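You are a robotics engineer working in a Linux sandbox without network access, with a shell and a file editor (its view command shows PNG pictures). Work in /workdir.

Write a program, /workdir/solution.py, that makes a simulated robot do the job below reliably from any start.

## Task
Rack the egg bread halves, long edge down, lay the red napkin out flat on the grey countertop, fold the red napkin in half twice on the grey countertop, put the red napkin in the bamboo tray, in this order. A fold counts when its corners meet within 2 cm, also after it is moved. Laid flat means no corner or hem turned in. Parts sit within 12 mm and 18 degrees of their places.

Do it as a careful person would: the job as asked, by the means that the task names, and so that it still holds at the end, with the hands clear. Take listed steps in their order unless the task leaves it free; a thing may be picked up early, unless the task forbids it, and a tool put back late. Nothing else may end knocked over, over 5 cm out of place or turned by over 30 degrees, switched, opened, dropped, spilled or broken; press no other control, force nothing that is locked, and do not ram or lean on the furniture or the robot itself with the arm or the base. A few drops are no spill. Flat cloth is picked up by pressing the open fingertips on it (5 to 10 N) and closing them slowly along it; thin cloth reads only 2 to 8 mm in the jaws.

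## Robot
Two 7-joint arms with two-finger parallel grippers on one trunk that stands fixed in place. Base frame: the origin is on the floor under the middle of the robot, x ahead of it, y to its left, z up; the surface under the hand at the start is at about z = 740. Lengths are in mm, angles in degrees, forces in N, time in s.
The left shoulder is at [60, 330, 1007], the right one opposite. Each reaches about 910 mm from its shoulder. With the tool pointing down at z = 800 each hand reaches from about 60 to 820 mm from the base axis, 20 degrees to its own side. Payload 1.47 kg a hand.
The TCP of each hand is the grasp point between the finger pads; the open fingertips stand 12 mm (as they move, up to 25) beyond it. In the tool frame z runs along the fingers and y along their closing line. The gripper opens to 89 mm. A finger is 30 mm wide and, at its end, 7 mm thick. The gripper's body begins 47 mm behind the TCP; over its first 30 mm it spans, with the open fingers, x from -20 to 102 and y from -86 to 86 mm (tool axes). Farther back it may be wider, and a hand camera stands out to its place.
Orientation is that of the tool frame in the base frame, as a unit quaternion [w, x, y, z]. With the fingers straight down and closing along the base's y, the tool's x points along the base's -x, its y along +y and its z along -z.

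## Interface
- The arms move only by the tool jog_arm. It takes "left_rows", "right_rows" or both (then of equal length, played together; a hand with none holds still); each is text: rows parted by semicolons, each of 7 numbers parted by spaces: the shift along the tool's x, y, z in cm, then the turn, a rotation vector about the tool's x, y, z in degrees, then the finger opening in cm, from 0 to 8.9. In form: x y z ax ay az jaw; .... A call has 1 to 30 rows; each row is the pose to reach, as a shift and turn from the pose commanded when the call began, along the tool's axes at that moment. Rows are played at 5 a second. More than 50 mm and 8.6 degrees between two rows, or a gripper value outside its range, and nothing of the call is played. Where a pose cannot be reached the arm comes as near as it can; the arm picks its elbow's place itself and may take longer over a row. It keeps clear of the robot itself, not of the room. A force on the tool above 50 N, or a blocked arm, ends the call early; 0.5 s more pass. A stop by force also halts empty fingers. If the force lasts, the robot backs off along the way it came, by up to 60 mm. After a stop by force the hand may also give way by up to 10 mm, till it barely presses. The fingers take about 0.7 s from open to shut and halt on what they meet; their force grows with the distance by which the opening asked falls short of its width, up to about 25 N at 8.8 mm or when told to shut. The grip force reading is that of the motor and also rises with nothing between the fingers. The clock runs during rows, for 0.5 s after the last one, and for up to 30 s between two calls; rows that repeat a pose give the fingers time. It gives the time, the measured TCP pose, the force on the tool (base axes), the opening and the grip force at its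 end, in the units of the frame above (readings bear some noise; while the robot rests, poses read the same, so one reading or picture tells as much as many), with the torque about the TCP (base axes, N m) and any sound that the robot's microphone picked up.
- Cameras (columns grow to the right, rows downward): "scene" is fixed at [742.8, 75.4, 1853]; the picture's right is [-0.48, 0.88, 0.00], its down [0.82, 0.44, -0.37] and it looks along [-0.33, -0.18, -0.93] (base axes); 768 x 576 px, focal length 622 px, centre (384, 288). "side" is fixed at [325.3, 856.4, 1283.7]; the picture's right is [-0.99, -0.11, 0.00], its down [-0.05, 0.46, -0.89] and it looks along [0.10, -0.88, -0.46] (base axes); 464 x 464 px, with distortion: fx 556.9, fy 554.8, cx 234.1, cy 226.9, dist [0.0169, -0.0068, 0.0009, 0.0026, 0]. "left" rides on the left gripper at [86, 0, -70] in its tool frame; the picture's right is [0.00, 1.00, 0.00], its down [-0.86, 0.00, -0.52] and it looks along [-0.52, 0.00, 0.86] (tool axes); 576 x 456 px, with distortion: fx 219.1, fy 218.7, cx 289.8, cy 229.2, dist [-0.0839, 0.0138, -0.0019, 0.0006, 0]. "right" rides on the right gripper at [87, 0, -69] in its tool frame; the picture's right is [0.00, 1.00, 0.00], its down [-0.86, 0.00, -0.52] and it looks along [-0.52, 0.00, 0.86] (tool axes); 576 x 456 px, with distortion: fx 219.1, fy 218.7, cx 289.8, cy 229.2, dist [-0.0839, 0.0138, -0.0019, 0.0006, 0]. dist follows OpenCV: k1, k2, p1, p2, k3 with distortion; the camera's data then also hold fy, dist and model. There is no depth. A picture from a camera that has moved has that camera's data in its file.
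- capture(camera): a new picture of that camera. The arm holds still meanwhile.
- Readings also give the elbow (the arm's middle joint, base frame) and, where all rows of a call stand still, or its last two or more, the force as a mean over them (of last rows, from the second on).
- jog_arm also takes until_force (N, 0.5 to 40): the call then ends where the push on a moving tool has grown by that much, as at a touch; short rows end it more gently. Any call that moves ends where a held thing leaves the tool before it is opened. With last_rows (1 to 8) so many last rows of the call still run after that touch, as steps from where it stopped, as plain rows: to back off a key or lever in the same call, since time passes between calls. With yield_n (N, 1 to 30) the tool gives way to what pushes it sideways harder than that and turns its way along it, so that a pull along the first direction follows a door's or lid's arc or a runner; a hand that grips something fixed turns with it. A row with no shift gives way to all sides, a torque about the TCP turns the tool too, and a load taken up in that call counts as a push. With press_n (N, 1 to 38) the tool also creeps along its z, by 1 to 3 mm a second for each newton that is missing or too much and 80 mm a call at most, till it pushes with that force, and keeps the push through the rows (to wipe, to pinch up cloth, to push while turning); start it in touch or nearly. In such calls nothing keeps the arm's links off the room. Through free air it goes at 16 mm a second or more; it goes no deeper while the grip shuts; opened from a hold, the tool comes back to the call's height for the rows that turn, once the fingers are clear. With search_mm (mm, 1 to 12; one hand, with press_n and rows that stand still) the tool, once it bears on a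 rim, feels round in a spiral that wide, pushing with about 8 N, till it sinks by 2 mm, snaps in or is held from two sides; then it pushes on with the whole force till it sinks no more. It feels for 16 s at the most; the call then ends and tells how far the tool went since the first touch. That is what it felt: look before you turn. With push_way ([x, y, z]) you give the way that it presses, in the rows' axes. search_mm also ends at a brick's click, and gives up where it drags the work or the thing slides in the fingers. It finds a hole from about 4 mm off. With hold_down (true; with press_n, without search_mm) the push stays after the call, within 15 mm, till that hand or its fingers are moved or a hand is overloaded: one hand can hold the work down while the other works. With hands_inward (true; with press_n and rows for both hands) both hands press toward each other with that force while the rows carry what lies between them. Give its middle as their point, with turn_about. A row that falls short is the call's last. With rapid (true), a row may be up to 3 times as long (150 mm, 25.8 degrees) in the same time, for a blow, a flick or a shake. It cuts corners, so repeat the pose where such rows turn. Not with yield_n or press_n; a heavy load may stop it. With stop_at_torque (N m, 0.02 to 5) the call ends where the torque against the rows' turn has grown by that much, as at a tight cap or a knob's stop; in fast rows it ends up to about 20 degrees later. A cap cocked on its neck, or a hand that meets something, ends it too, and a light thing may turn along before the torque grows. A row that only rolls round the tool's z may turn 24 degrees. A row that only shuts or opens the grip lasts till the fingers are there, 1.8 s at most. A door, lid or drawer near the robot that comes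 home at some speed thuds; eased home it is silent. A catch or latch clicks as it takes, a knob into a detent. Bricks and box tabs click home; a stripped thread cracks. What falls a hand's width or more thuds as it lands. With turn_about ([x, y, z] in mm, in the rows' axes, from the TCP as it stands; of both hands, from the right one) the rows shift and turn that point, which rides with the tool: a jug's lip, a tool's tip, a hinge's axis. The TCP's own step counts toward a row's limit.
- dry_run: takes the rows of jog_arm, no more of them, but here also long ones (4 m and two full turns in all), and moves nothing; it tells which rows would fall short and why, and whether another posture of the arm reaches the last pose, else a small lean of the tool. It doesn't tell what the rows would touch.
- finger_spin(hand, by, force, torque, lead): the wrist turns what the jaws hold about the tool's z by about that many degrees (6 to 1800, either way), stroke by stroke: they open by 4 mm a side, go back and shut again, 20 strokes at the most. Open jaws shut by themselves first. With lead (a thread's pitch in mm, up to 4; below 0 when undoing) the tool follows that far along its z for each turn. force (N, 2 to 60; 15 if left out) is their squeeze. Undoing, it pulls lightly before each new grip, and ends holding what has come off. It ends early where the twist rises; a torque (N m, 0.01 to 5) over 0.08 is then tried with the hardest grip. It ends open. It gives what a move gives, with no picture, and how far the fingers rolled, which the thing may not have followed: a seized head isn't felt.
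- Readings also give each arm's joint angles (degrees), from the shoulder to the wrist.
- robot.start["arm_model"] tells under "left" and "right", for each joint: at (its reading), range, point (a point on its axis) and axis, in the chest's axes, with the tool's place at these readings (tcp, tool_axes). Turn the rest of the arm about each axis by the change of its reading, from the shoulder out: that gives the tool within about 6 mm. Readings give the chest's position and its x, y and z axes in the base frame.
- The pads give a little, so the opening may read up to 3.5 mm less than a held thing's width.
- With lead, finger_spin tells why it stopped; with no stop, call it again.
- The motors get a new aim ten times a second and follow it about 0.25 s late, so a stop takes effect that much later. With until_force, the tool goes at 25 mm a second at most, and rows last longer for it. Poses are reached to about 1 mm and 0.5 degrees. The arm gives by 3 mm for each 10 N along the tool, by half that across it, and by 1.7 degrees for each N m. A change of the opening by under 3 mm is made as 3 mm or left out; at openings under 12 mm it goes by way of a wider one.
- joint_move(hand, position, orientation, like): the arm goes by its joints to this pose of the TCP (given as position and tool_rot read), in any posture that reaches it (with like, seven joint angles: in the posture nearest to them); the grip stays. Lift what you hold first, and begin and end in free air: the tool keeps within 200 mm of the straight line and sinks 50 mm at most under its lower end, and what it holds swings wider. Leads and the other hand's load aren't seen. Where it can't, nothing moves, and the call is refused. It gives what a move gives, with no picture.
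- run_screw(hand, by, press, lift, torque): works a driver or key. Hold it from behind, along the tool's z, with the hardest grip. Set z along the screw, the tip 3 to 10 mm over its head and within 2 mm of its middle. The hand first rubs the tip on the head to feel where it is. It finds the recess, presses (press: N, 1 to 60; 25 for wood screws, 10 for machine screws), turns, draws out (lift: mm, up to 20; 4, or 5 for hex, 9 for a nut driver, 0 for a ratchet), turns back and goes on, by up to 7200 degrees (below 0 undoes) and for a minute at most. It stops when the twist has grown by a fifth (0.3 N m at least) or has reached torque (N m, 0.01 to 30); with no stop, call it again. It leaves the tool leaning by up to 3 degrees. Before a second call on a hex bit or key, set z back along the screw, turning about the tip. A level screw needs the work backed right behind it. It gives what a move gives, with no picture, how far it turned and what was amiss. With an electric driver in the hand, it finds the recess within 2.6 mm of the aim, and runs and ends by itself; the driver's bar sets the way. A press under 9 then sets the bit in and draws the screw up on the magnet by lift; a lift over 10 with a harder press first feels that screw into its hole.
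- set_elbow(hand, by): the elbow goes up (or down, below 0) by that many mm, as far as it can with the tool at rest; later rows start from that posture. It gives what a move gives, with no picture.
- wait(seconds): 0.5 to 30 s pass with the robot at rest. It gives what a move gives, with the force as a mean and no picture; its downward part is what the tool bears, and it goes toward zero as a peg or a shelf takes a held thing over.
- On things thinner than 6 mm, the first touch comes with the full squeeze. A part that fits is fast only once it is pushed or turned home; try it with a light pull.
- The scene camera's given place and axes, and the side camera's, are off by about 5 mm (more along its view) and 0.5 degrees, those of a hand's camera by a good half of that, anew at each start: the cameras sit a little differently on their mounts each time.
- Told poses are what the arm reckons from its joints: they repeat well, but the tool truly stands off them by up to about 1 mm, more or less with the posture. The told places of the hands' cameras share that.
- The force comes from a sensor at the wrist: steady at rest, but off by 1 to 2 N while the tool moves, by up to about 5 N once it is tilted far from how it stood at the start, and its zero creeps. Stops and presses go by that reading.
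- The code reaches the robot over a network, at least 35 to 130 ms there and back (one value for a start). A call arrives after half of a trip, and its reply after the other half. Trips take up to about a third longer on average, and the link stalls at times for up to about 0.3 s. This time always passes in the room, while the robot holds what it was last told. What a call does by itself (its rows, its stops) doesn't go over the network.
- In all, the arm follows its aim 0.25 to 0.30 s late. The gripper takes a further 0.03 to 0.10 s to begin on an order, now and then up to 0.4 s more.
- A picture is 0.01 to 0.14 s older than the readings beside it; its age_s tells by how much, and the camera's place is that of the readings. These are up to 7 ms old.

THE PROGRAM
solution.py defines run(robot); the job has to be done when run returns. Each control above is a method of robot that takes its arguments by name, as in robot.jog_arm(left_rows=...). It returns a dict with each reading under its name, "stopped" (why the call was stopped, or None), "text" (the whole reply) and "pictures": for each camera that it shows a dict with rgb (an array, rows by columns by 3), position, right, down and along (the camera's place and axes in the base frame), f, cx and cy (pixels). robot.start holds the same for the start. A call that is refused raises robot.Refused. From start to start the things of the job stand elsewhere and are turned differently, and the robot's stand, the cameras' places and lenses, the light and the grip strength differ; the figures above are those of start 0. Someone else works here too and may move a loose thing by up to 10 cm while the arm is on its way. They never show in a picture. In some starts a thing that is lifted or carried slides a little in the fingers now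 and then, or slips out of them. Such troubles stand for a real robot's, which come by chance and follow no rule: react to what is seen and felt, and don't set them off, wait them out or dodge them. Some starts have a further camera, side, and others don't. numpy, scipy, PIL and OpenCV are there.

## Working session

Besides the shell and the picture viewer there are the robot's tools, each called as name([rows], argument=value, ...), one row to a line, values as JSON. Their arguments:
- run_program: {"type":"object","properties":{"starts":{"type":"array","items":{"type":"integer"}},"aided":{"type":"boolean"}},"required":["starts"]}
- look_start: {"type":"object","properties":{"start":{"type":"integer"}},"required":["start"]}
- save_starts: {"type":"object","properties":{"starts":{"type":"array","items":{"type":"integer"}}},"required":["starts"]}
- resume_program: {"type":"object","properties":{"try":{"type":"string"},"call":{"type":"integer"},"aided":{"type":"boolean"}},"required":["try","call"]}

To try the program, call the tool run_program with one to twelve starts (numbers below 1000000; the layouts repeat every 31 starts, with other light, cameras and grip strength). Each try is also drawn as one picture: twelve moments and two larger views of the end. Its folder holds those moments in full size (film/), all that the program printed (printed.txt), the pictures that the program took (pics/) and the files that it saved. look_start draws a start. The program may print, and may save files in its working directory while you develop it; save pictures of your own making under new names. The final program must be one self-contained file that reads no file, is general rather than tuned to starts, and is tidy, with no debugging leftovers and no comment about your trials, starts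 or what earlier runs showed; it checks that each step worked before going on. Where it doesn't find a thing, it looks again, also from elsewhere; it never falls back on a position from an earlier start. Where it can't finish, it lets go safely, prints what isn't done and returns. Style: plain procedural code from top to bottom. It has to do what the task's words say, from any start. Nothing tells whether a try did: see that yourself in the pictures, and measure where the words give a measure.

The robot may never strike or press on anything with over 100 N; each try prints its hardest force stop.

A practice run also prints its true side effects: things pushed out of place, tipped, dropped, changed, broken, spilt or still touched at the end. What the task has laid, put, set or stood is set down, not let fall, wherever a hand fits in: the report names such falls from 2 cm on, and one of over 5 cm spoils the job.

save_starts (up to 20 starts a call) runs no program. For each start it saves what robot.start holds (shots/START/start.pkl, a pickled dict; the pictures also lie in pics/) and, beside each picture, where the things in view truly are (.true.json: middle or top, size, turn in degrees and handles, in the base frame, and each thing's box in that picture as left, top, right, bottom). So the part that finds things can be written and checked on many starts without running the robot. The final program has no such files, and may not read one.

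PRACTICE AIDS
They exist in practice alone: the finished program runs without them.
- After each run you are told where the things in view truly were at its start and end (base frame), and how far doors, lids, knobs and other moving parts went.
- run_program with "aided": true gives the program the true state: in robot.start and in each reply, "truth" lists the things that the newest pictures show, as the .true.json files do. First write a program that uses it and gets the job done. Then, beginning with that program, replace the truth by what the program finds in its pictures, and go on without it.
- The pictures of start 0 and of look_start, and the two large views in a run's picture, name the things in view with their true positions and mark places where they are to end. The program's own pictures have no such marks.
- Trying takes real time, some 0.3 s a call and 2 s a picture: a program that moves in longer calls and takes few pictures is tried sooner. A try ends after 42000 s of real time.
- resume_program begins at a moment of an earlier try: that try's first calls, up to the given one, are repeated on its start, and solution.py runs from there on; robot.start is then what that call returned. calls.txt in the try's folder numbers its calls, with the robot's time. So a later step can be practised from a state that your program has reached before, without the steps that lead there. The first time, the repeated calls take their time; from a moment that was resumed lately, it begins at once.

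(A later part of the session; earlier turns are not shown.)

```bash
cd /workdir; cat src/e_eyes.py src/f_cloth.py
```

```text
# ---------------------------------------------------------------- seeing the napkin
#
# The napkin is checked, with a pale stripe along two of its hems and red squares along the other two.
# A place on it is measured from the corner between the pale hems. A mark is such a place with the way in from it.

PERIOD, STRIPE = 33.0, 10.0
CORNERS = [(a, b) for a in (0, SIDE) for b in (0, SIDE)]
HEMS = [((SIDE + PERIOD + STRIPE) / 2, b) for b in (0, SIDE)]
Mark = collections.namedtuple('Mark', 'score xy yaw place')


def pattern(place, along, inward):
    """The tone of napkin and countertop at offsets from a place on the napkin's rim."""
    a, b = (start + (-offset if start == SIDE else offset) for start, offset in zip(place, (along, inward)))
    pale = sum(ramp(np.abs(wrap(c - STRIPE / 2, PERIOD)), STRIPE / 2 + 2.6, STRIPE / 2 - 2.6) for c in (a, b))
    depth = np.minimum(np.minimum(a, SIDE - a), np.minimum(b, SIDE - b))
    return (np.log1p(np.interp(pale, [0, 1, 2], [8.8, 2.6, 1.1]) * ramp(depth, -2.6, 2.6)) / math.log(11)).astype(np.float32)


def marks(picture, centre, half, places, yaws=range(0, 360, 6), pitch=2.0, size=42, least=0.6):
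    """Where these corners, or places on a hem, lie bare on the countertop; the best first."""
    first = -10 if places[0] in CORNERS else -size / 2 - 2
    along, inward = np.meshgrid(first + np.arange(0, size + 8 + 2 * (first == -10), pitch), np.arange(-10, size, pitch))
    grid, found = plane((0, 0), half + 50, 0, pitch), []
    tones = {place: pattern(place, along, inward) for place in places}
    for yaw in yaws:
        points = spot(centre, TABLE + 2) + grid @ level(yaw).T
        image = sample(picture, 'tone', points)
        power, hidden = (cv2.boxFilter(layer, -1, along.shape[::-1], anchor=(0, 0), normalize=False)[:1 - along.shape[0], :1 - along.shape[1]]
                         for layer in (image * image, 1 - sample(picture, 'seen', points)))
        for place, tone in tones.items():
            energy = (tone * tone).sum()
            shared = cv2.matchTemplate(image, tone, cv2.TM_CCORR)
            gain = np.clip(shared / energy, 0.8, 1.1)
            misfit = np.sqrt(np.maximum(power - 2 * gain * shared + gain * gain * energy, 0) / energy) / gain
            score = 1 - misfit - 5 * hidden / tone.size
            for row, column in np.argwhere((score > least) & (score == cv2.dilate(score, disc(3)))):
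                xy = points[row, column, :2] - first * unit(yaw) + 10 * unit(yaw + 90)
                if np.abs(xy - centre).max() < half:
                    found.append(Mark(float(score[row, column]), xy, yaw, place))
    return apart(found)


def apart(found):
    """The marks that have no better one close by, the best first."""
    kept = []
    for mark in sorted(found, key=lambda mark: -mark.score):
        if all(length(mark.xy - other.xy) > 18 for other in kept):
            kept.append(mark)
    return kept


def napkin_in(picture):
    points = plane((560, room['lane'] + 350), 560, TABLE + 10, 4)
    parts = blobs(closed(sample(picture, 'red', points) * sample(picture, 'seen', points) > 0.5, 4), 150)
    return [(points[parts[0]].min(0) + points[parts[0]].max(0))[:2] / 2] if parts else None


def cloth_in(pictures, centre):
    """A grid round the centre and the part of it that the napkin covers, each half as its own hand sees it."""
    points = plane(centre, 280, TABLE + 2, 2)
    left, right = (sample(pictures[hand], 'tone', points) * sample(pictures[hand], 'seen', points) for hand in HANDS)
    tone = np.where(points[..., 1] > centre[1], left, right)
    parts = blobs(opened(closed(tone > 0.4, 4), 2), 600)
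    return points, ndimage.binary_fill_holes(parts[0]) if parts else None


def view_napkin(robot):
    """Looks at the napkin from both sides; returns the two pictures and the points that it covers."""
    for _ in range(5):
        centre = room['napkin']
        for hand in sorted(HANDS, key=lambda hand: (position(hand)[1] - centre[1]) * SIDES[hand]):
            point = spot(centre + (0, 85 * SIDES[hand]), 935)
            move(robot, {hand: at(z=max(position(hand)[2], 850), jaw=88)})
            repose(robot, hand, at(point, point[2], 90 * SIDES[hand], reach_lean(hand, point)))
        pictures = {hand: look(robot, hand) for hand in HANDS}
        points, cloth = cloth_in(pictures, centre)
        if cloth is None:
            found = search(robot, napkin_in)
            if not found:
                break
            room['napkin'] = found[0]
            continue
        room['napkin'] = (points[cloth].min(0) + points[cloth].max(0))[:2] / 2
        if length(room['napkin'] - centre) < 45:
            return pictures, points[cloth][:, :2]
    raise Trouble('the napkin was not found')


def marks_on(pictures, cloth, places, least):
    """The marks round the napkin, each from the hand on its side."""
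    centre, half = room['napkin'], np.ptp(cloth, axis=0).max() / 2 + 15
    return apart(mark for hand in HANDS for mark in marks(pictures[hand], centre, half, places, least=least)
                 if (mark.xy[1] - centre[1]) * SIDES[hand] > -35 and np.abs(cloth - mark.xy).max(1).min() < 12)


# ---------------------------------------------------------------- handling cloth

Grip = collections.namedtuple('Grip', 'xy yaw width')


def squeeze(robot, hands):
    """Shuts again the jaws that have halted with too little force."""
    weak = [hand for hand in hands if now[hand + '_grasp_force'] < 12]
    if weak:
        play(robot, {hand: [[0, 0, 0, 0, 0, 0, jaw] for jaw in (3.3, 0, 0)] for hand in weak})


def lean_for(hand, grip):
    """The lean with which a hand gets both fingertips down for this grip; None if it cannot."""
    leans = leans_to_reach(hand, spot(grip.xy, TABLE), grip.yaw, 2)
    fits = leans and length(leans[0]) <= 8 and length(grip.xy - shoulder(hand)[:2]) > 240
    return sum(leans) if fits and abs(wrap(grip.yaw - outward(hand, grip.xy))) < 170 else None


def over(hand, grip, height):
    """The waypoint with the open fingertips this far above the countertop."""
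    lean = lean_for(hand, grip)
    axes = frame(grip.yaw, (0, 0) if lean is None else lean)
    tip = spot(grip.xy, TABLE + height + 13 * abs(axes[2, 0]))
    return pose(tip - tip_length(grip.width) * axes[:, 2], axes, grip.width)


def gather(robot, grips):
    """Presses the open fingertips on the cloth and closes them slowly along it."""
    move(robot, {hand: over(hand, grip, 30) for hand, grip in grips.items()})
    move(robot, {hand: over(hand, grip, 4) for hand, grip in grips.items()}, step=15)
    dwell(robot, grips, 3, press_n=7)
    count = int(max(grip.width for grip in grips.values()) / 5)
    play(robot, {hand: [[0, 0, tip_length(grip.width) - tip_length(jaw), 0, 0, k % 2, jaw]
                        for k, jaw in enumerate(np.linspace(grip.width, 0, count + 1)[1:])]
                 for hand, grip in grips.items()}, press_n=7)
    play(robot, {hand: [[0, 0, -rise, 0, 0, 0, 0] for rise in (1.5, 3, 4, 4, 4)] for hand in grips})
    squeeze(robot, grips)


def has_cloth(hand):
    return jaws[hand] == 0 and opening(hand) > 0.7


def pinch(robot, grips):
    """Pinches up the cloth, again with a hand that has too little of it; True if all hands have some."""
    for least in (None, 1.3, 0.7):
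        poor = {hand: grip for hand, grip in grips.items() if least is None or opening(hand) < least}
        if poor:
            if least: say('  again', [opening(hand) for hand in poor])
            gather(robot, poor)
    return all(has_cloth(hand) for hand in grips)


def together(robot, steps, **options):
    """Moves the hands through steps, each of which holds a waypoint for every one of them."""
    return move(robot, {hand: [step[hand] for step in steps] for hand in steps[0]}, **options)


def smooth_off(robot, outwards):
    """Opens the hands while they press lightly, which draws out the pleats that they made."""
    dwell(robot, outwards, 2, press_n=4)
    play(robot, {hand: [[0, np.sign(axes_of(hand)[:2, 1] @ way) * jaw / 2, tip_length(0) - tip_length(jaw), 0, 0, 0, jaw]
                        for jaw in np.linspace(0, 44, 10)[1:]] for hand, way in outwards.items()}, press_n=4)
    move(robot, {hand: [at(z=position(hand)[2] + 15), at(z=850)] for hand in outwards}, step=25)


def let_go(robot):
    """Lowers what cloth the hands hold, opens them and takes them up."""
    holding = [hand for hand in HANDS if has_cloth(hand)]
    if holding:
        move(robot, {hand: reaching(hand, position(hand)[:2], 800) for hand in holding}, step=25)
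        move(robot, {hand: at(z=775) for hand in holding}, step=5, until_force=4)
    dwell(robot, HANDS, 2, 40)
    move(robot, {hand: at(z=max(position(hand)[2], 860)) for hand in HANDS})


def tauten(robot, most):
    """Draws the hands apart till the cloth between them is straight; returns their distance."""
    span = (position('left') - position('right'))[:2]
    way = span / length(span)
    if length(span) < most:
        move(robot, {'left': at(position('right')[:2] + way * most)}, step=3.5, until_force=2.5)
    dwell(robot, HANDS, 2)
    pull = (force('right') - force('left'))[:2] @ way / 2
    return length((position('left') - position('right'))[:2]) - max(pull - 1, 0)


# ---------------------------------------------------------------- laying the napkin flat

Hold = collections.namedtuple('Hold', 'score xy tangent colour end')


def holds_on(pictures, cloth, corners):
    """Places to take the napkin by. A tangent has the cloth on its left; end is -1 or 1 where a hem starts or ends."""
    holds = [Hold(mark.score, mark.xy, mark.yaw, mark.place[1], -1) for mark in corners]
    holds += [Hold(mark.score, mark.xy, mark.yaw - 90, mark.place[0], 1) for mark in corners]
    holds += [Hold(mark.score, mark.xy, mark.yaw, mark.place[1], 0) for mark in marks_on(pictures, cloth, HEMS, 0.79)]
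    for way in range(0, 360, 15):
        reach = cloth @ unit(way)
        rim = cloth[reach > reach.max() - 5]
        middle = rim[np.linalg.norm(rim - rim.mean(0), axis=1).argmin()]
        if (np.linalg.norm(cloth - middle + 14 * unit(way), axis=1) < 20).sum() > 240:
            holds.append(Hold(0.7, middle, way + 90, None, 0))
    return holds


def grip_at(hold, turn=0):
    return Grip(hold.xy - hold.end * 32 * unit(hold.tangent) + 13 * unit(hold.tangent + 90), hold.tangent - 90 + turn, 40)


def on_one_hem(first, last):
    chord = last.xy - first.xy
    bends = wrap(heading(chord) - first.tangent), wrap(last.tangent - heading(chord))
    return (first.end <= 0 <= last.end and {first.colour, last.colour} - {None} != {0, SIDE} and -35 < min(bends) and max(bends) < 80
            and length(chord) < (SIDE + 15) * unit(0.35 * sum(bends))[0])


def best_pair(holds):
    """Grips for both hands on one hem, as far apart as can be, and the way (1 or -1 along x) to lay it down."""
    choices = []
    for first, last in filter(lambda pair: on_one_hem(*pair), itertools.permutations(holds, 2)):
        for way, (right, left) in ((1, (first, last)), (-1, (last, first))):
            grips = {'left': grip_at(left, 90 - 90 * way), 'right': grip_at(right, 90 - 90 * way)}
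            span = grips['left'].xy - grips['right'].xy
            twist = abs(wrap(heading(span) - 90))
            if length(span) > 125 and twist < 110:
                sure = sum(900 * (min(hold.score, 0.87) - 0.87) + abs(hold.end) * np.interp(hold.score, [0.74, 0.8], [40, 150]) for hold in (first, last))
                choices.append((min(length(span), 220) + sure - twist / 2 + 10 * way, grips, way, last.end - first.end))
    for _, grips, way, corners in sorted(choices, key=lambda choice: -choice[0])[:40]:
        if all(lean_for(hand, grips[hand]) is not None for hand in HANDS):
            return grips, way, corners
    return None


def lay_out(robot, grips, way, corners):
    """Lifts the napkin by one hem, draws that straight and lays the napkin down behind it."""
    move(robot, {hand: over(hand, grip, 110) for hand, grip in grips.items()})
    if not pinch(robot, grips):
        return let_go(robot)
    say('  grips', opening('left'), opening('right'))
    top = 1100 if corners == 2 else 1140
    end = room['work'] + (150 * way, 0)
    middle, span = (position('left') + position('right'))[:2] / 2, (position('left') - position('right'))[:2]
    high = end - (280 * way, 0)

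    def both(centre, z, gap, turned=0.0):
        across = unit(90 + wrap(heading(span) - 90) * turned)
        return {hand: reaching(hand, centre + SIDES[hand] * gap / 2 * across, z, wrap(grips[hand].yaw) * turned) for hand in HANDS}

    gap = length(span)
    rise = [both(middle + (high - middle) * t * t, 770 + (top - 770) * t, gap, 1 - t) for t in (0.25, 0.5, 0.75, 1)]
    if not together(robot, rise, step=35):
        together(robot, rise[-1:], step=35)
    squeeze(robot, [hand for hand in HANDS if has_cloth(hand)])
    if all(has_cloth(hand) for hand in HANDS):
        gap = tauten(robot, SIDE - 30)
    say('  gap', round(length(span)), round(gap), opening('left'), opening('right'))
    path = [both(end - (back * way, 0), z, gap) for back, z in ((430, top), (375, top - 40), (300, 1035), (25, 778), (0, 768))]
    together(robot, path[:1], step=30, hold=1)
    if not together(robot, path[1:], step=30):
        together(robot, path[3:], step=30)
    smooth_off(robot, {hand: unit(90 * SIDES[hand]) for hand in HANDS})
    room['napkin'] = room['work']


def pull_over(robot, holds):
    """Pulls the napkin across the working place with one hand, which also draws it out."""
    toward = room['work'] - room['napkin']
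    way = unit(heading(toward) if length(toward) > 60 else -90 * np.sign(room['napkin'][1] - room['work'][1] or 1))
    choices = [(hold.score + abs(hold.end) / 10 + (hold.xy - room['napkin']) @ way / 300 - length(hold.xy - shoulder(hand)[:2]) / 5000,
                hand, grip_at(hold)._replace(yaw=easy_yaw(hand, hold.xy, hold.tangent - 90))) for hold in holds for hand in HANDS]
    choices = [choice for choice in choices if lean_for(*choice[1:]) is not None]
    if not choices:
        raise Trouble('the napkin is out of reach')
    _, hand, grip = max(choices, key=lambda choice: choice[0])
    say('  one hand', hand, grip.xy.round())
    stand_aside(robot, 'left' if hand == 'right' else 'right')
    move(robot, {hand: over(hand, grip, 90)})
    if pinch(robot, {hand: grip}):
        end = room['work'] + 120 * way - (30, 0)
        top = 800 if length(toward) > 150 else 960
        move(robot, {hand: [reaching(hand, grip.xy + 15 * way, top), reaching(hand, end - 15 * way, 790), reaching(hand, end, 768)]}, step=25)
        smooth_off(robot, {hand: way})
        room['napkin'] = room['work'] - (30, 0)
    else:
        let_go(robot)


def square_of(corners, cloth):
    """The corners from the near right one round to the near left one if the napkin lies flat and square, else None."""
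    corners = sorted(corners[:4], key=lambda mark: heading(mark.xy - room['napkin']))
    if len(corners) < 4 or min(mark.score for mark in corners) < 0.8 or 4 * len(cloth) < 0.95 * SIDE ** 2:
        return None
    hems = zip(corners, corners[1:] + corners[:1])
    flat = all(abs(length(end.xy - start.xy) - SIDE) < 13 and start.place[1] == end.place[0] for start, end in hems)
    placed = length(room['napkin'] - room['work']) < 130 and abs(heading(corners[1].xy - corners[0].xy)) < 30
    return corners if flat and placed else None


def flatten(robot):
    """Lays the napkin out flat; returns its corners."""
    for _ in range(room['passes']):
        pictures, cloth = view_napkin(robot)
        corners = marks_on(pictures, cloth, CORNERS, 0.74)
        say('view', TRUTH['red napkin']['lies_open'], [round(100 * m.score) for m in corners])
        square = square_of(corners, cloth)
        if square:
            return square
        holds = holds_on(pictures, cloth, corners)
        pair = length(room['napkin'] - room['work']) < 360 and best_pair(holds)
        if pair:
            say('  pair', *pair[1:])
            lay_out(robot, *pair)
        else:
            pull_over(robot, holds)
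    raise Trouble('the napkin does not lie flat')
```

```bash
cd /workdir; cat src/g_folds.py src/dev_log.py dev/d3.py tools/off.py
```

```text
# ---------------------------------------------------------------- folding
#
# For each fold the napkin is lifted along its middle line, so that its halves hang side by side, and laid down again.

Edge = collections.namedtuple('Edge', 'xy tangent colour pale')


def hem_between(start, end):
    """The hem from one corner to the next: its middle, its heading, its colour and which way its pale end lies."""
    return Edge((start.xy + end.xy) / 2, heading(end.xy - start.xy), start.place[1], 1 if start.place[0] else -1)


def aim_at(robot, edges, depth, width):
    """Hovers over the middle of each edge and finds it anew by the checks; returns the grips, or None if it has moved."""
    def grip_for(xy, tangent):
        return Grip(xy + depth * unit(tangent + 90), tangent - 90, width)

    move(robot, {hand: over(hand, grip_for(edge.xy, edge.tangent), 62) for hand, edge in edges.items()}, hold=1)
    grips = {}
    for hand, edge in edges.items():
        aside = edge.pale * (PERIOD - STRIPE) / 2
        found = marks(look(robot, hand), edge.xy + aside * unit(edge.tangent), 9, [(HEMS[0][0], edge.colour)],
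                      edge.tangent + np.arange(-6, 7, 2), pitch=1.0, size=38)
        say('  aim', hand, found and (round(found[0].score, 2), (found[0].xy - edge.xy - aside * unit(edge.tangent)).round().tolist()))
        if not found:
            return None
        grips[hand] = grip_for(found[0].xy - aside * unit(found[0].yaw), (found[0].yaw + edge.tangent) / 2)
    return grips


def fold_once(robot, corners):
    """Folds the flat napkin so that its crease lies on the near side."""
    grips = aim_at(robot, {'right': hem_between(*corners[:2]), 'left': hem_between(*corners[2:])}, 15, 40)
    if not grips or not pinch(robot, grips):
        return let_go(robot)
    say('  grips', opening('left'), opening('right'))
    gap = length((position('left') - position('right'))[:2])
    crease = room['work'] - (125, 0)

    def both(back, z, lean):
        return {hand: reaching(hand, crease + (back, SIDES[hand] * gap / 2), z, 90 * SIDES[hand], (-lean, 0)) for hand in HANDS}

    if not (move(robot, {hand: at(z=900) for hand in HANDS}, step=25) and together(robot, [both(260, 945, 0)], step=25, turn=5, hold=1)
            and together(robot, [both(215, 905, 0), both(150, 885, 5), both(25, 776, 25), both(0, 772, 25)], step=22)):
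        return let_go(robot)
    move(robot, {hand: at(z=774, jaw=18) for hand in HANDS}, hold=2)
    together(robot, [both(-30, 820, 25), both(-20, 870, 10)], step=20)
    room['napkin'] = crease + (78, 0)
    return True


def crease_of(robot, corners):
    """Looks at the halved napkin; returns its crease if its corners meet, else None."""
    pictures, cloth = view_napkin(robot)
    middle, long, short, yaw = box_of(cloth)
    far = unit(wrap(yaw - 90, 180))
    tops = [marks(pictures[hand], middle + far * short / 2 + SIDES[hand] * long / 2 * unit(heading(far) + 90), 22, [corner.place],
                  heading(far) + 180 + (SIDES[hand] - 1) * 45 + np.arange(-9, 10, 3), least=0.5)
            for hand, corner in (('right', corners[1]), ('left', corners[2]))]
    C = ncorners(); say('half', round(long), round(short), [round(t[0].score, 2) for t in tops if t], 'true', sorted(round(length(a - b)) for a, b in itertools.combinations(C, 2))[:2])
    if not all(tops) or long > SIDE + 16 or not SIDE / 2 - 8 < short < SIDE / 2 + 12:
        return None
    hem = hem_between(tops[0][0], tops[1][0])
    return Edge(hem.xy - far * ((hem.xy - middle) @ far + short / 2), heading(far) - 90, SIDE - hem.colour, -hem.pale)


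def clamp(robot, hand, xy, yaw, lean):
    """Closes a hand on a ridge of cloth, with the fingertips just clear of the countertop."""
    move(robot, {hand: at(xy, TABLE + 77, yaw, lean, 44)})
    move(robot, {hand: at(z=TABLE + 7 + tip_length(44))}, step=25, hold=1)
    play(robot, {hand: [[0, 0, tip_length(44) - tip_length(jaw), 0, 0, k % 2, jaw]
                        for k, jaw in enumerate([*np.linspace(44, 0, 8)[1:], 0, 0, 0])]})
    squeeze(robot, [hand])
    return has_cloth(hand)


def fold_again(robot, crease):
    """Folds the halved napkin: the left hand raises the middle of the crease, and the right takes the ridge that forms."""
    far = unit(crease.tangent + 90)
    repose(robot, 'right', reaching('right', crease.xy + 195 * far, 900, heading(far), 8 * far))
    repose(robot, 'left', at(crease.xy + 10 * far, 880, heading(-far), (0, 0)))
    for depth, width in room['tries']:
        grips = aim_at(robot, {'left': crease}, depth, width)
        if not grips:
            return False
        gather(robot, grips)
        say('  M', depth, width, opening('left'))
        if 2.45 < opening('left') < 5:
            break
        dwell(robot, ['left'], 2, press_n=4)
        play(robot, {'left': [[0, 0, tip_length(0) - tip_length(jaw), 0, 0, k % 2, jaw] for k, jaw in enumerate(np.linspace(0, width, 10)[1:])]}, press_n=4)
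        move(robot, {'left': at(z=800)}, step=15)
    else:
        return False
    peak = position('left')[:2] - 35 * far
    move(robot, {'left': at(peak, 800, lean=-15 * far), 'right': at(crease.xy + 150 * far, 850)}, step=10, hold=1)
    look(robot, 'right'); info = nap()
    if not (has_cloth('left') and clamp(robot, 'right', peak + room['s'] * far, heading(far), 4 * far)):
        return let_go(robot)
    say('  E', opening('right'), opening('left'), info)
    span = position('left') - position('right')
    slope = math.degrees(math.asin(span[2] / length(span)))
    rest, gap = length(span) * unit(0.4 * slope)[::-1]
    leans = {'left': -15 - 0.6 * slope, 'right': 4 - 0.6 * slope}

    def both(centre, z, along, lean=0):
        return {hand: at(centre - SIDES[hand] * gap / 2 * along, z + (hand == 'left') * rest * min((z - 770) / 90, 1),
                         heading(-SIDES[hand] * along), leans[hand] * along + (0, -lean)) for hand in HANDS}

    end, ahead = room['work'] + (-70, -140), unit(0)
    if not (together(robot, [both((position('left') + position('right'))[:2] / 2, 860, far)], step=20)
            and together(robot, [both(end + (0, 260), 930, ahead)], step=22, turn=5, hold=1)
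            and together(robot, [both(end + (0, back), z, ahead, lean)
                                 for back, z, lean in ((215, 890, 0), (130, 868, 0), (25, 785, 20), (0, 778, 20))], step=22)):
        return let_go(robot)
    dwell(robot, HANDS, 2, 26)
    together(robot, [both(end - (0, 45), 825, ahead, 20), both(end - (0, 30), 890, ahead, 10)], step=18)
    move(robot, {'left': at(position('left')[:2] + (-20, 170), 940, -140, (0, 0)), 'right': at(position('right')[:2] + (20, 0), 920, lean=(0, 0))})
    room['napkin'] = end + (10, 78)
    return True


def quarter_of(robot):
    pictures, cloth = view_napkin(robot)
    middle, long, short, yaw = box_of(cloth)
    say('quarter', round(long), round(short), 'true', spread(), nap())
    left = unit(90 + wrap(yaw, 90))
    return Edge(middle + left * ((cloth - middle) @ left).min(), heading(left) - 90, None, None)


# ---------------------------------------------------------------- into the tray

def take_edge(robot, edge):
    """With one fingertip on the countertop beside a folded edge, the other draws that edge up against it."""
    inward, width = unit(edge.tangent + 90), room['din'] + 14
    grip = Grip(edge.xy + (width / 2 - 14) * inward, edge.tangent, width)
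    move(robot, {'right': over('right', grip, 60)})
    move(robot, {'right': over('right', grip, 7)}, step=25)
    dwell(robot, ['right'], 3, press_n=6)
    side = np.sign(axes_of('right')[:2, 1] @ inward)
    play(robot, {'right': [[0, side * (width - max(jaw, 5)) / 2, tip_length(width) - tip_length(jaw), 0, 0, 0, jaw]
                           for jaw in np.linspace(width, 0, 11)[1:]]}, press_n=6)
    play(robot, {'right': [[0, 0, -rise, 0, 0, 0, 0] for rise in (1.5, 3, 4, 4, 4)]})
    squeeze(robot, ['right'])
    say('  edge', opening('right'))
    return has_cloth('right')


def track_tray(picture):
    """Renews the tray's place from a near picture; False if it is not seen."""
    picture['seen'] = picture['seen'] * ~grown(closed(picture['red'] > 0.5, 12), 8)
    middle, yaw, quality = find_lying(picture, 'warm', TRAY, 20, room['tray'][0], 260)
    say('  tray', (middle - TRUTH['bamboo tray']['centre'][:2]).round(), round(wrap(yaw - TRUTH['bamboo tray']['yaw'], 90)), round(quality, 2))
    if quality > 0.6:
        room['tray'] = middle, wrap(yaw, 90)
    return quality > 0.6


def put_in_tray(robot, edge):
    """Carries the folded napkin by its last crease and lays it into the tray."""
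    stand_aside(robot, 'left')
    repose(robot, 'right', at(edge.xy, 900, edge.tangent, (0, 0)))
    if not take_edge(robot, edge):
        return let_go(robot)
    start, out = position('right')[:2], unit(edge.tangent - 90)
    move(robot, {'right': [at(start + 10 * out, 812), at(start - 20 * out, 900), at(z=990)]}, step=22)
    info = nap() if look(robot, 'scene') else ''
    middle, yaw = room['tray']
    move(robot, {'right': reaching('right', middle + (-30, 70), 990, yaw + 90, 12 * unit(yaw))}, step=30, turn=5, hold=2)
    track_tray(look(robot, 'right'))
    say('  hang', opening('right'), info)
    middle, yaw = room['tray']
    way = unit(yaw)
    path = [at(middle + along * way, z, yaw + 90, lean * way) for along, z, lean in room['path']]
    move(robot, {'right': path[:1]}, step=22, hold=3)
    move(robot, {'right': path[1:]}, step=14)
    dwell(robot, ['right'], 2, 26)
    move(robot, {'right': [pose(position('right') - 45 * axes_of('right')[:, 2]), at(middle + (0, 40), 930, lean=(0, 0), jaw=88)]}, step=22, hold=2)
    look(robot, 'right'); look(robot, 'scene')
    say('TRAY', spread(), nap(), ((np.array(TRUTH['red napkin']['centre'][:2]) - middle) @ level(yaw)[:2, :2]).round(), TRUTH['red napkin']['top_z'])
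    return True


# ---------------------------------------------------------------- DEV
import os, time, traceback, builtins, pickle
START = int(os.getcwd().split('start')[-1].split('_')[0])
LOG = open('log.txt', 'a'); T0 = time.time(); TRUTH = {}
def log(*a): builtins.print(*a, file=LOG, flush=True)
def say(*a): builtins.print(*a); log('##', *a)
class Spy:
    def __init__(s, r): s.r = r; s.Refused = r.Refused; s.start = r.start; s.n = 0; s.truth(r.start)
    def truth(s, r):
        T = r.get('truth') or []
        for t in T:
            o = TRUTH.get(t['name'])
            if o and t['name'] in ('toast rack', 'bamboo tray') and length(np.subtract(o['centre'], t['centre'])) > 6: say('TRUTHMOVE', t['name'], o['centre'], o['yaw'], t['centre'], t['yaw'], now['time'])
            TRUTH[t['name']] = t
        B = [t for t in T if 'bread' in t['name']]
        if B: TRUTH['breads'] = B
        return T
    def __getattr__(s, name):
        def f(**kw):
            try: r = getattr(s.r, name)(**kw)
            except s.Refused as e: log('REFUSED', name, str(e)[:200]); raise
            s.n += 1; T = s.truth(r)
            fr = [f for f in traceback.extract_stack()[:-1] if f.name not in ('play', 'move', 'dwell', 'look', 'cap', 'repose', 'f', 'run', '<module>', '<dictcomp>', '<listcomp>', '_run_code', '_run_module_as_main')][-1]; who = fr.name
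            if name == 'capture':
                with open('caps.pkl', 'ab') as fh: pickle.dump(dict(n=s.n, who=who, line=fr.lineno, camera=kw['camera'], now={k: v for k, v in now.items() if k not in ('truth', 'text')}, truth=T, greys=dict(greys), mounts=dict(mounts), room=dict(room)), fh)
            ex = {k: v for k, v in kw.items() if not k.endswith('_rows') and k not in ('position', 'orientation', 'like')}
            line = f"{s.n} {time.time()-T0:.0f}s t={r.get('time')} {who} {name[:3]} {' '.join(f'{k}={v}' for k, v in ex.items())}"
            if name != 'capture':
                for h in HANDS:
                    if (h + '_rows' in kw or kw.get('hand') == h) and h + '_position' in r:
                        w, x, y, z = r[h + '_tool_rot']; yw, ln = yaw_and_lean(Rotation.from_quat([x, y, z, w]).as_matrix())
                        line += f" |{h[0]} {np.round(r[h+'_position']).astype(int).tolist()} y{yw:.0f} l{ln[0]:.0f},{ln[1]:.0f} F{np.round(r[h+'_force'],1).tolist()} j{r[h+'_opening']}/{r[h+'_grasp_force']} q7={r[h+'_joint angles'][6]:.0f}".replace(', ', ',')
            elif any(t['name'] == 'red napkin' for t in T): line += f" nap {nap()} {TRUTH['red napkin']['lies_open']}"
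            if r.get('stopped'): line += ' STOP ' + r['stopped'][:90]
            if 'sound' in r.get('text', '') : line += ' SOUND ' + r['text'][r['text'].index('sound'):][:60]
            log(line)
            return r
        return f
def nap(): return str(np.array(TRUTH['red napkin']['own_corners']).astype(int).tolist()).replace(', ', ',')
def ncorners(): return np.array(TRUTH['red napkin']['own_corners'], float)
def spread():
    C = ncorners(); return round(max(np.linalg.norm(a - b) for a in C for b in C))
def run(robot):
    robot = Spy(robot); note(robot.start)
    if 'arm_model' not in now: now['arm_model'] = {'left': {'point': [[60, 330, 0]]}, 'right': {'point': [[60, -330, 0]]}}
    if 'left_position' not in now: note(robot.wait(seconds=0.5))
    for h in HANDS: jaws[h] = 0 if opening(h) < 9 else min(88, opening(h))
    try: main(robot)
    except Exception as e: say('EXC', repr(e)[:100], [(f.name, f.lineno) for f in traceback.extract_tb(e.__traceback__)][-4:])
def main(robot):
    survey(robot)
    k = ORDER.index(START) if START in ORDER else 0
    room.update(passes=6, s=(108, 118)[k // 3 % 2], din=(16, 20)[k % 2])
    room['tries'] = [[(17, 50), (11, 50), (6, 50)], [(11, 50), (6, 50), (17, 50)], [(6, 50), (11, 44), (17, 50)]][k % 3]
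    room['path'] = [(-85, 950, 12), (-60, 915, 15), (-20, 885, 18), (62, 795, 20), (80, 783, 20)]
    room['work'] = np.array([np.clip(room['front'] + 190, 520, 565), 60])
    room['napkin'] = search(robot, napkin_in)[0]
    corners = flatten(robot)
    if not fold_once(robot, corners): return say('no fold')
    crease = crease_of(robot, corners)
    if not crease or not fold_again(robot, crease): return say('no fold 2')
    put_in_tray(robot, quarter_of(robot))
ORDER = [32, 33, 34, 36, 38, 41, 45, 47, 51, 56, 39, 42]
import sys,glob,json,os,pickle; sys.path.insert(0,'/workdir/tools')
import vis
for f in sorted(glob.glob('/workdir/src/[a-c]_*.py'))+sorted(glob.glob('/workdir/src/[e-y]_*.py')): exec(compile(open(f).read(),f,'exec'))
def truth(n):
    T=json.load(open(f'/workdir/shots/{n}/pics/000_scene.true.json')); return T if isinstance(T,list) else T['things']
def begin(n):
    s=pickle.load(open(f'/workdir/shots/{n}/start.pkl','rb')); now.clear(); note(s); greys.clear(); mounts.clear()
    return {c:develop(p,c) for c,p in s['pictures'].items()}
def caps(run,cam=None,who=None):
    """yields (record, developed picture getter) for the captures of a run"""
    R=[]; fh=open(f'/workdir/runs/{run}/caps.pkl','rb')
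    while True:
        try: R.append(pickle.load(fh))
        except EOFError: break
    fs=[f for f in sorted(glob.glob(f'/workdir/runs/{run}/pics/*.png')) if '/000_' not in f][-len(R):]
    for r,f in zip(R,fs): r['file']=f; r['run']=run
    return [r for r in R if (cam is None or r['camera']==cam) and (who is None or who in r['who'])]
def dev(r):
    now.update(r['now']); greys.clear(); greys.update(r['greys']); mounts.clear(); mounts.update(r['mounts']); room.update(r['room'])
    return develop(vis.load(r['file']),r['camera'])
def show(m): return np.ascontiguousarray(np.swapaxes(m,0,1)[::-1,::-1])
def save(ims,cols,name='a'): cv2.imwrite(f'/workdir/view/{name}.png',vis.grid(ims,cols))
def draw(ps,c,half,pitch,ms=(),T=None,label=''):
    P=plane(c,half,741,pitch); im=None
    for p in ps:
        a=sample(p,'rgb',P)
        if im is None: im=a
        else:
            m=(P[...,1]<c[1]); im[m]=a[m]
    im=show(im)[:,:,::-1].copy()
    px=lambda q:(int((half-(q[1]-c[1]))/pitch),int((half-(q[0]-c[0]))/pitch))
    if T is not None:
        for q in T: cv2.circle(im,px(q),4,(0,255,0),1)
    for m in ms:
        col=(255,255,0) if m.place in CORNERS else (0,255,255)
        cv2.line(im,px(m.xy),px(m.xy+20*unit(m.yaw)),col,1); cv2.line(im,px(m.xy),px(m.xy+20*unit(m.yaw+90)),col,1)
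        if m.score: cv2.putText(im,'%d%s'%(m.score*100,''.join('P' if v==0 else 'R' if v==SIDE else '' for v in m.place)),px(m.xy-14*unit(m.yaw+90)+(0,10)),0,0.4,col,1)
    cv2.putText(im,label,(5,16),0,0.5,(255,255,0),1)
    return im
def ntruth(r): 
    T=[t for t in r['truth'] if t['name']=='red napkin']; return T[0] if T else None
```

```bash
cd /workdir; cat src/b_vision.py
```

```text
# ---------------------------------------------------------------- pictures

def project(picture, points):
    """Pixels of points given in the base frame; far outside the picture for those it cannot show."""
    rays = np.asarray(points, float) - picture['position']
    depth = rays @ picture['along']
    x, y = (rays @ picture[way] / np.maximum(depth, 1e-3) for way in ('right', 'down'))
    r2 = x * x + y * y
    hidden = (depth < 1) | (r2 > 4)
    if picture.get('dist') is not None:
        k1, k2, p1, p2, k3 = picture['dist']
        gain = 1 + r2 * (k1 + r2 * (k2 + r2 * k3))
        x, y = x * gain + 2 * p1 * x * y + p2 * (r2 + 2 * x * x), y * gain + p1 * (r2 + 2 * y * y) + 2 * p2 * x * y
    pixels = np.stack([picture['cx'] + picture['f'] * x, picture['cy'] + picture.get('fy', picture['f']) * y], -1)
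    pixels[hidden] = -1e4
    return pixels.astype(np.float32)


def read(image, pixels):
    return ndimage.map_coordinates(image, [pixels[..., 1], pixels[..., 0]], order=1)


def sample(picture, layer, points):
    """A layer of the picture at a 2D array of points."""
    return cv2.remap(picture[layer], project(picture, points), None, cv2.INTER_LINEAR)


def plane(centre, half, z, pitch=1.0):
    """A level grid of points, with x along its columns and y along its rows."""
    steps = np.arange(-half, half, pitch)
    x, y = np.meshgrid(centre[0] + steps, centre[1] + steps)
    return np.stack([x, y, np.full_like(x, z)], -1)


def disc(radius):
    return cv2.getStructuringElement(cv2.MORPH_ELLIPSE, (2 * radius + 1, 2 * radius + 1))


def opened(mask, radius):
    return cv2.morphologyEx(mask.astype(np.uint8), cv2.MORPH_OPEN, disc(radius)) > 0


def closed(mask, radius):
    return cv2.morphologyEx(mask.astype(np.uint8), cv2.MORPH_CLOSE, disc(radius)) > 0


def grown(mask, radius):
    return cv2.dilate(mask.astype(np.uint8), disc(radius)) > 0


def blobs(mask, least=1):
    """The connected parts of a mask, the largest first."""
    count, labels, stats, _ = cv2.connectedComponentsWithStats(mask.astype(np.uint8))
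    return [labels == k for k in sorted(range(1, count), key=lambda k: -stats[k, 4]) if stats[k, 4] >= least]


def ramp(values, low, high):
    return np.clip((values - low) / (high - low), 0, 1).astype(np.float32)


def mount_error(picture, hand):
    """How far a hand's camera sits from its told place (tool axes), from the outline of the open fingers."""
    half, tip = opening(hand) / 2 + 1.0, tip_length(opening(hand))
    edges = [((12, half, tip), (-12, half, tip), (0, 0, 1)),
             ((-15, half, tip - 3), (-15, half, tip - 24), (-1, 0, 0)),
             ((15, half + 7, tip - 2), (15, half + 7, tip - 13), (0, 1, 0)),
             ((15, half + 2.5, tip), (15, half + 5.5, tip), (0, 0, 1))]
    sides = ([1, 1, 1], [1, -1, 1])
    rim = np.concatenate([np.linspace(a, b, 8) * side for a, b, _ in edges for side in sides])
    out = np.repeat([np.multiply(way, side) for *_, way in edges for side in sides], 8, 0)
    light = cv2.GaussianBlur(np.sqrt(picture['rgb'].max(-1).astype(np.float32)), (0, 0), 1.0)
    best = np.zeros(3)
    for span, gap in ((9, 2), (2, 1), (0.5, 1)):
        shifts = best + span * np.mgrid[-1:1:13j, -1:1:13j, -1:1:13j].reshape(3, -1).T
        outer, inner = (read(light, project(picture, position(hand) + (rim + out * way - shifts[:, None]) @ axes_of(hand).T))
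                        for way in (gap, -gap))
        contrast = (outer - inner).mean(1)
        best = shifts[contrast.argmax()]
    return best if contrast.max() > 1.8 else np.zeros(3)


def past_fingers(picture, hand):
    """The part of a hand camera's picture that its own gripper leaves free."""
    half, tip = opening(hand) / 2, tip_length(opening(hand))
    seen = np.ones(picture['rgb'].shape[:2], np.float32)
    seen[int(picture['cy'] + 0.55 * picture['f']):] = 0
    for side in (1, -1):
        for ys, zs in (((-2, 11), (1.5, -44)), ((-2, 27), (-30, -58))):
            corners = np.array([(x, side * (half + y), tip + z) for x in (-17, 17) for y in ys for z in zs])
            hull = cv2.convexHull(project(picture, position(hand) + corners @ axes_of(hand).T))
            cv2.fillConvexPoly(seen, hull.round().astype(np.int32), 0)
    return seen


def develop(picture, camera):
    """Adds layers (0 to 1) that tell the things apart by their colour against the grey countertop."""
    picture = {**picture, **{key: np.array(picture[key], float) for key in ('position', 'right', 'down', 'along')}}
    rgb = cv2.GaussianBlur(np.asarray(picture['rgb'], np.float32), (0, 0), 0.7) + 4
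    picture.update(hue=np.log(rgb[..., :2] / rgb[..., 1:]), light=np.log(rgb.max(-1)), seen=np.ones_like(rgb[..., 0]))
    if camera in HANDS:
        if camera not in mounts:
            mounts[camera] = mount_error(picture, camera)
        picture['position'] += axes_of(camera) @ mounts[camera]
        picture['seen'] = past_fingers(picture, camera)
    if camera not in greys:
        points = plane((620, 0), 450, TABLE, 6)[:, 38:-38]
        hues = sample(picture, 'hue', points)[sample(picture, 'seen', points) > 0.99]
        greys[camera] = np.array([0, 0.05], np.float32)
        for spread in (0.3, 0.12, 0.06):
            near = hues[np.abs(hues - greys[camera]).max(-1) < spread]
            greys[camera] = np.median(near, 0) if len(near) else greys[camera]
    red, yellow = np.moveaxis(picture['hue'] - greys[camera], -1, 0)
    warm = ramp(yellow, 0.13, 0.3) * ramp(1.3 * yellow + 0.1 - red, 0, 0.1)
    tan = ramp(red + yellow, 0.14, 0.34) * ramp(2 * yellow + 0.1 - red, 0, 0.1)
    rails = ramp(cv2.morphologyEx(picture['light'], cv2.MORPH_TOPHAT, disc(7)), 0.1, 0.3) * grown(tan > 0.7, 12)
    picture.update(redness=red, yellowness=yellow, warm=warm, rack=cv2.morphologyEx(np.maximum(tan, rails), cv2.MORPH_CLOSE, disc(2)),
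                   crumb=ramp(yellow, 0.2, 0.4) * ramp(yellow - 2.2 * red, 0.1, 0.3),
                   bread=warm * np.maximum(ramp(yellow, 0.5, 0.8), ramp(yellow - 2.2 * red, 0.1, 0.3)),
                   red=ramp(red, 0.35, 0.65) * ramp(red - 1.3 * yellow, 0, 0.2),
                   tone=np.log1p(10 * ramp(red + yellow / 2, 0, 1.2)) / math.log(11) * ramp(2 * red + 0.2 - yellow, 0, 0.1))
    picture['no bread'] = picture['seen'] * ~closed(opened(picture['bread'] > 0.7, 3), 8)
    return picture


def look(robot, camera):
    return develop(robot.capture(camera=camera)['pictures'][camera], camera)


def box_of(points):
    """The least box round points: its middle, its long and short side and the heading of the long one."""
    middle, sides, angle = cv2.minAreaRect(np.ascontiguousarray(points[:, :2], np.float32))
    return np.array(middle), max(sides), min(sides), angle + (90 if sides[1] > sides[0] else 0)


def slab(size, radius):
    """Points round a slab with rounded corners, about its middle."""
    ring = [np.sign(unit(angle)) * (size[:2] / 2 - radius) + unit(angle) * radius for angle in np.arange(7.5, 360, 15)]
    return np.array([spot(point, z * size[2]) for point in ring for z in (-0.4, 0.4)])


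def outline_match(picture, layer, points, gap):
    """Contrast of a layer across the outline of a convex body, and the share of that outline in view."""
    view = picture['no bread' if layer == 'rack' else 'seen']
    hull = cv2.convexHull(project(picture, points), clockwise=False)[:, 0]
    ring = np.vstack([hull, hull[:1]])
    run = np.r_[0, np.cumsum(np.linalg.norm(np.diff(ring, axis=0), axis=1))]
    if not 20 < run[-1] < 4000:
        return 0.0, 0.0
    ahead, behind = (np.stack([np.interp(np.linspace(0, run[-1], 120) + step, run, ring[:, k], period=run[-1])
                               for k in (0, 1)], 1) for step in (0.5, -0.5))
    rim, out = (ahead + behind) / 2, (ahead - behind)[:, ::-1] * [gap, -gap]
    seen = read(view, rim + out) * read(view, rim - out)
    return ((read(picture[layer], rim - out) - read(picture[layer], rim + out)) * seen).mean(), seen.mean()


def fit_outline(picture, layer, body, guess, steps):
    """The values for which the outline of body(values) suits a layer best, and how well (0 to 1)."""
    best = np.array(guess, float)
    for gap, scale in ((8, 1), (4, 0.5), (2.5, 0.25), (2, 0.125)):
        moves = scale * np.vstack([np.zeros(len(best)), np.diag(steps), -np.diag(steps)])
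        for _ in range(12):
            choice = np.argmax([outline_match(picture, layer, body(best + step), gap)[0] for step in moves])
            best += moves[choice]
            if choice == 0:
                break
    contrast, seen = outline_match(picture, layer, body(best), 2.5)
    return best, contrast / max(seen, 0.35)


def fit_lying(picture, layer, size, radius, middle, yaw):
    """Middle, heading and quality of fit of a slab that lies on the countertop near the given place."""
    shape = slab(size, radius)
    (x, y, yaw), quality = fit_outline(picture, layer, lambda v: spot(v, TABLE + size[2] / 2) + shape @ level(v[2]).T,
                                       [*middle, yaw], [3, 3, 3])
    return np.array([x, y]), yaw, quality


def find_lying(picture, layer, size, radius, centre, half, apart_from=()):
    """Searches a square of the countertop for a squarish slab; returns what fit_lying does."""
    points = plane(centre, half, TABLE + size[2] * 0.7, 4)
    image = (sample(picture, layer, points) - 0.5) * sample(picture, 'seen', points)
    for middle, yaw, *sides in apart_from:
        image[(np.abs((points - spot(middle, 0)) @ level(yaw))[..., :2] < np.array(sides) / 2 + 6).all(-1)] = -0.5
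    patch = plane((0, 0), 4 * int(length(size[:2]) / 8 + 5), 0, 4)
    tries = []
    for yaw in range(0, 90, 6):
        depth = (size[:2].mean() / 2 - np.abs(patch @ level(yaw))[..., :2]).min(-1)
        inner, outer = (depth > 0) & (depth < 30), (depth < 0) & (depth > -16)
        kernel = (inner / inner.sum() - outer / outer.sum()).astype(np.float32)
        score = cv2.filter2D(image, -1, kernel, borderType=cv2.BORDER_CONSTANT)
        tries.append((score.max(), yaw, *points.reshape(-1, 3)[score.argmax(), :2]))
    _, yaw, *middle = max(tries)
    if size[0] != size[1]:
        patch = spot(middle, TABLE + 15) + plane((0, 0), 40, 0, 2) @ level(yaw).T
        light, seen = sample(picture, 'light', patch), sample(picture, 'seen', patch) > 0.99
        across, along = ((np.abs(slope) * seen).sum() for slope in np.gradient(light))
        yaw += 90 * (along > across)
    return fit_lying(picture, layer, size, radius, middle, yaw)


def flat_breads(picture, centre, half):
    """Middle and heading of each bread half that lies face up."""
    points = plane(centre, half, TABLE + BREAD[2], 2)
    crumb = sample(picture, 'crumb', points) * sample(picture, 'seen', points) > 0.5
    found = []
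    for part in blobs(opened(ndimage.binary_fill_holes(crumb), 5), 500):
        middle, long, short, yaw = box_of(points[part])
        if long < 1.5 * BREAD[0] and 0.65 * BREAD[1] < short < 1.5 * BREAD[1]:
            for layer in ('warm', 'bread'):
                *place, quality = fit_lying(picture, layer, BREAD, 9, middle, yaw)
                if quality > 0.5:
                    found.append(place)
                    break
    return found


def stray_breads(picture, centre, half):
    """Middle and heading of each patch that has the colour of bread, however it lies."""
    points = plane(centre, half, TABLE + 25, 2)
    bread = sample(picture, 'bread', points) * sample(picture, 'seen', points) > 0.5
    boxes = [box_of(points[part]) for part in blobs(opened(closed(bread, 2), 3), 250)]
    return [(middle, yaw) for middle, long, _, yaw in boxes if long < 2 * BREAD[0]]


def slot_offset(picture, seat):
    """How far the half that stands at this seat is off along its slot, by where its top ends; 0 if unclear."""
    along = spot(unit(room['rack'][1]), 0)
    away = -np.sign((picture['position'] - seat) @ along)
    reach = np.arange(0.0, 80)
    line = seat + BREAD[1] / 2 * UP + away * reach[:, None] * along
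    points = line + np.array([-3, 0, 3])[:, None, None] * np.cross(UP, along)
    crust = ndimage.grey_closing(sample(picture, 'warm', points).max(0), 13) > 0.5
    beyond = reach[np.argmin(crust)] - 42
    return away * beyond if abs(beyond) < 26 and sample(picture, 'seen', points)[1, np.argmin(crust)] > 0.5 else 0


# ---------------------------------------------------------------- looking round

def stand_aside(robot, hand):
    """Takes an empty hand up and out to its own side."""
    y = 480 if hand == 'left' else room['lane']
    move(robot, {hand: at(z=max(position(hand)[2], 900))})
    repose(robot, hand, at((360, y), 980, 0, (0, 0)))


def lookouts(robot):
    """Pictures of the countertop from one place after another."""
    yield look(robot, 'scene')
    stand_aside(robot, 'left')
    move(robot, {'right': at(z=max(position('right')[2], 900), jaw=88)})
    for x, y in ((400, 0), (540, 110), (400, 280), (560, 380)):
        repose(robot, 'right', at((x, room['lane'] + y), 1060, 180, (0, 0)))
        yield look(robot, 'right')
    stand_aside(robot, 'right')
    yield look(robot, 'scene')


def search(robot, finder, pictures=()):
    """The first thing that finder returns for the given pictures, or else for new ones; None if there is none."""
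    for picture in itertools.chain(pictures, lookouts(robot)):
        found = finder(picture)
        if found:
            return found
    return None


def tray_in(picture):
    middle, yaw, quality = find_lying(picture, 'warm', TRAY, 20, (560, room['lane']), 480)
    return (middle, wrap(yaw, 90)) if quality > 0.65 else None


def rack_in(picture, near=None):
    others = [(*room['tray'], *TRAY[:2])] + [(*bread, *BREAD[:2]) for bread in room['breads']]
    if near:
        fits = [find_lying(picture, 'rack', PLATE, 10, near[0], 200, others), fit_lying(picture, 'rack', PLATE, 10, *near)]
    else:
        fits = [find_lying(picture, 'rack', PLATE, 10, (620, room['lane']), 480, others)]
    middle, yaw, quality = max(fits, key=lambda fit: fit[2])
    return (middle, yaw) if quality > (0.62 if near else 0.5) else None


def loose(breads):
    return [bread for bread in breads if 'rack' not in room or length(bread[0] - room['rack'][0]) > 70]


def breads_in(picture):
    return loose(flat_breads(picture, (600, room['lane'] + 150), 540))


def strays_in(picture):
    found = loose(stray_breads(picture, (600, room['lane'] + 150), 540))
    return [(middle, yaw) for middle, yaw in found
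            if middle[0] > room['front'] and middle[1] > room['wall'] and np.abs(middle - room['tray'][0]).max() > 130]


def survey(robot):
    """Finds the tray, the bread and the rack, and from them how far the hands may go."""
    room.update(lane=position('right')[1], breads=[])
    pictures = [develop(robot.start['pictures'][camera], camera) for camera in ('right', 'scene', 'left')]
    room['tray'] = search(robot, tray_in, pictures)
    if not room['tray']:
        raise Trouble('the tray was not found')
    rim = spot(room['tray'][0], 0) + slab(TRAY, 20) @ level(room['tray'][1]).T
    room.update(front=rim[:, 0].min(), wall=rim[:, 1].min() - 5, lane=room['tray'][0][1] + 110)
    for picture in pictures:
        room['breads'] += [new for new in breads_in(picture) if all(length(new[0] - old[0]) > 40 for old in room['breads'])]
    room['rack'] = search(robot, rack_in, pictures)
    if not room['rack']:
        raise Trouble('the rack was not found')
```

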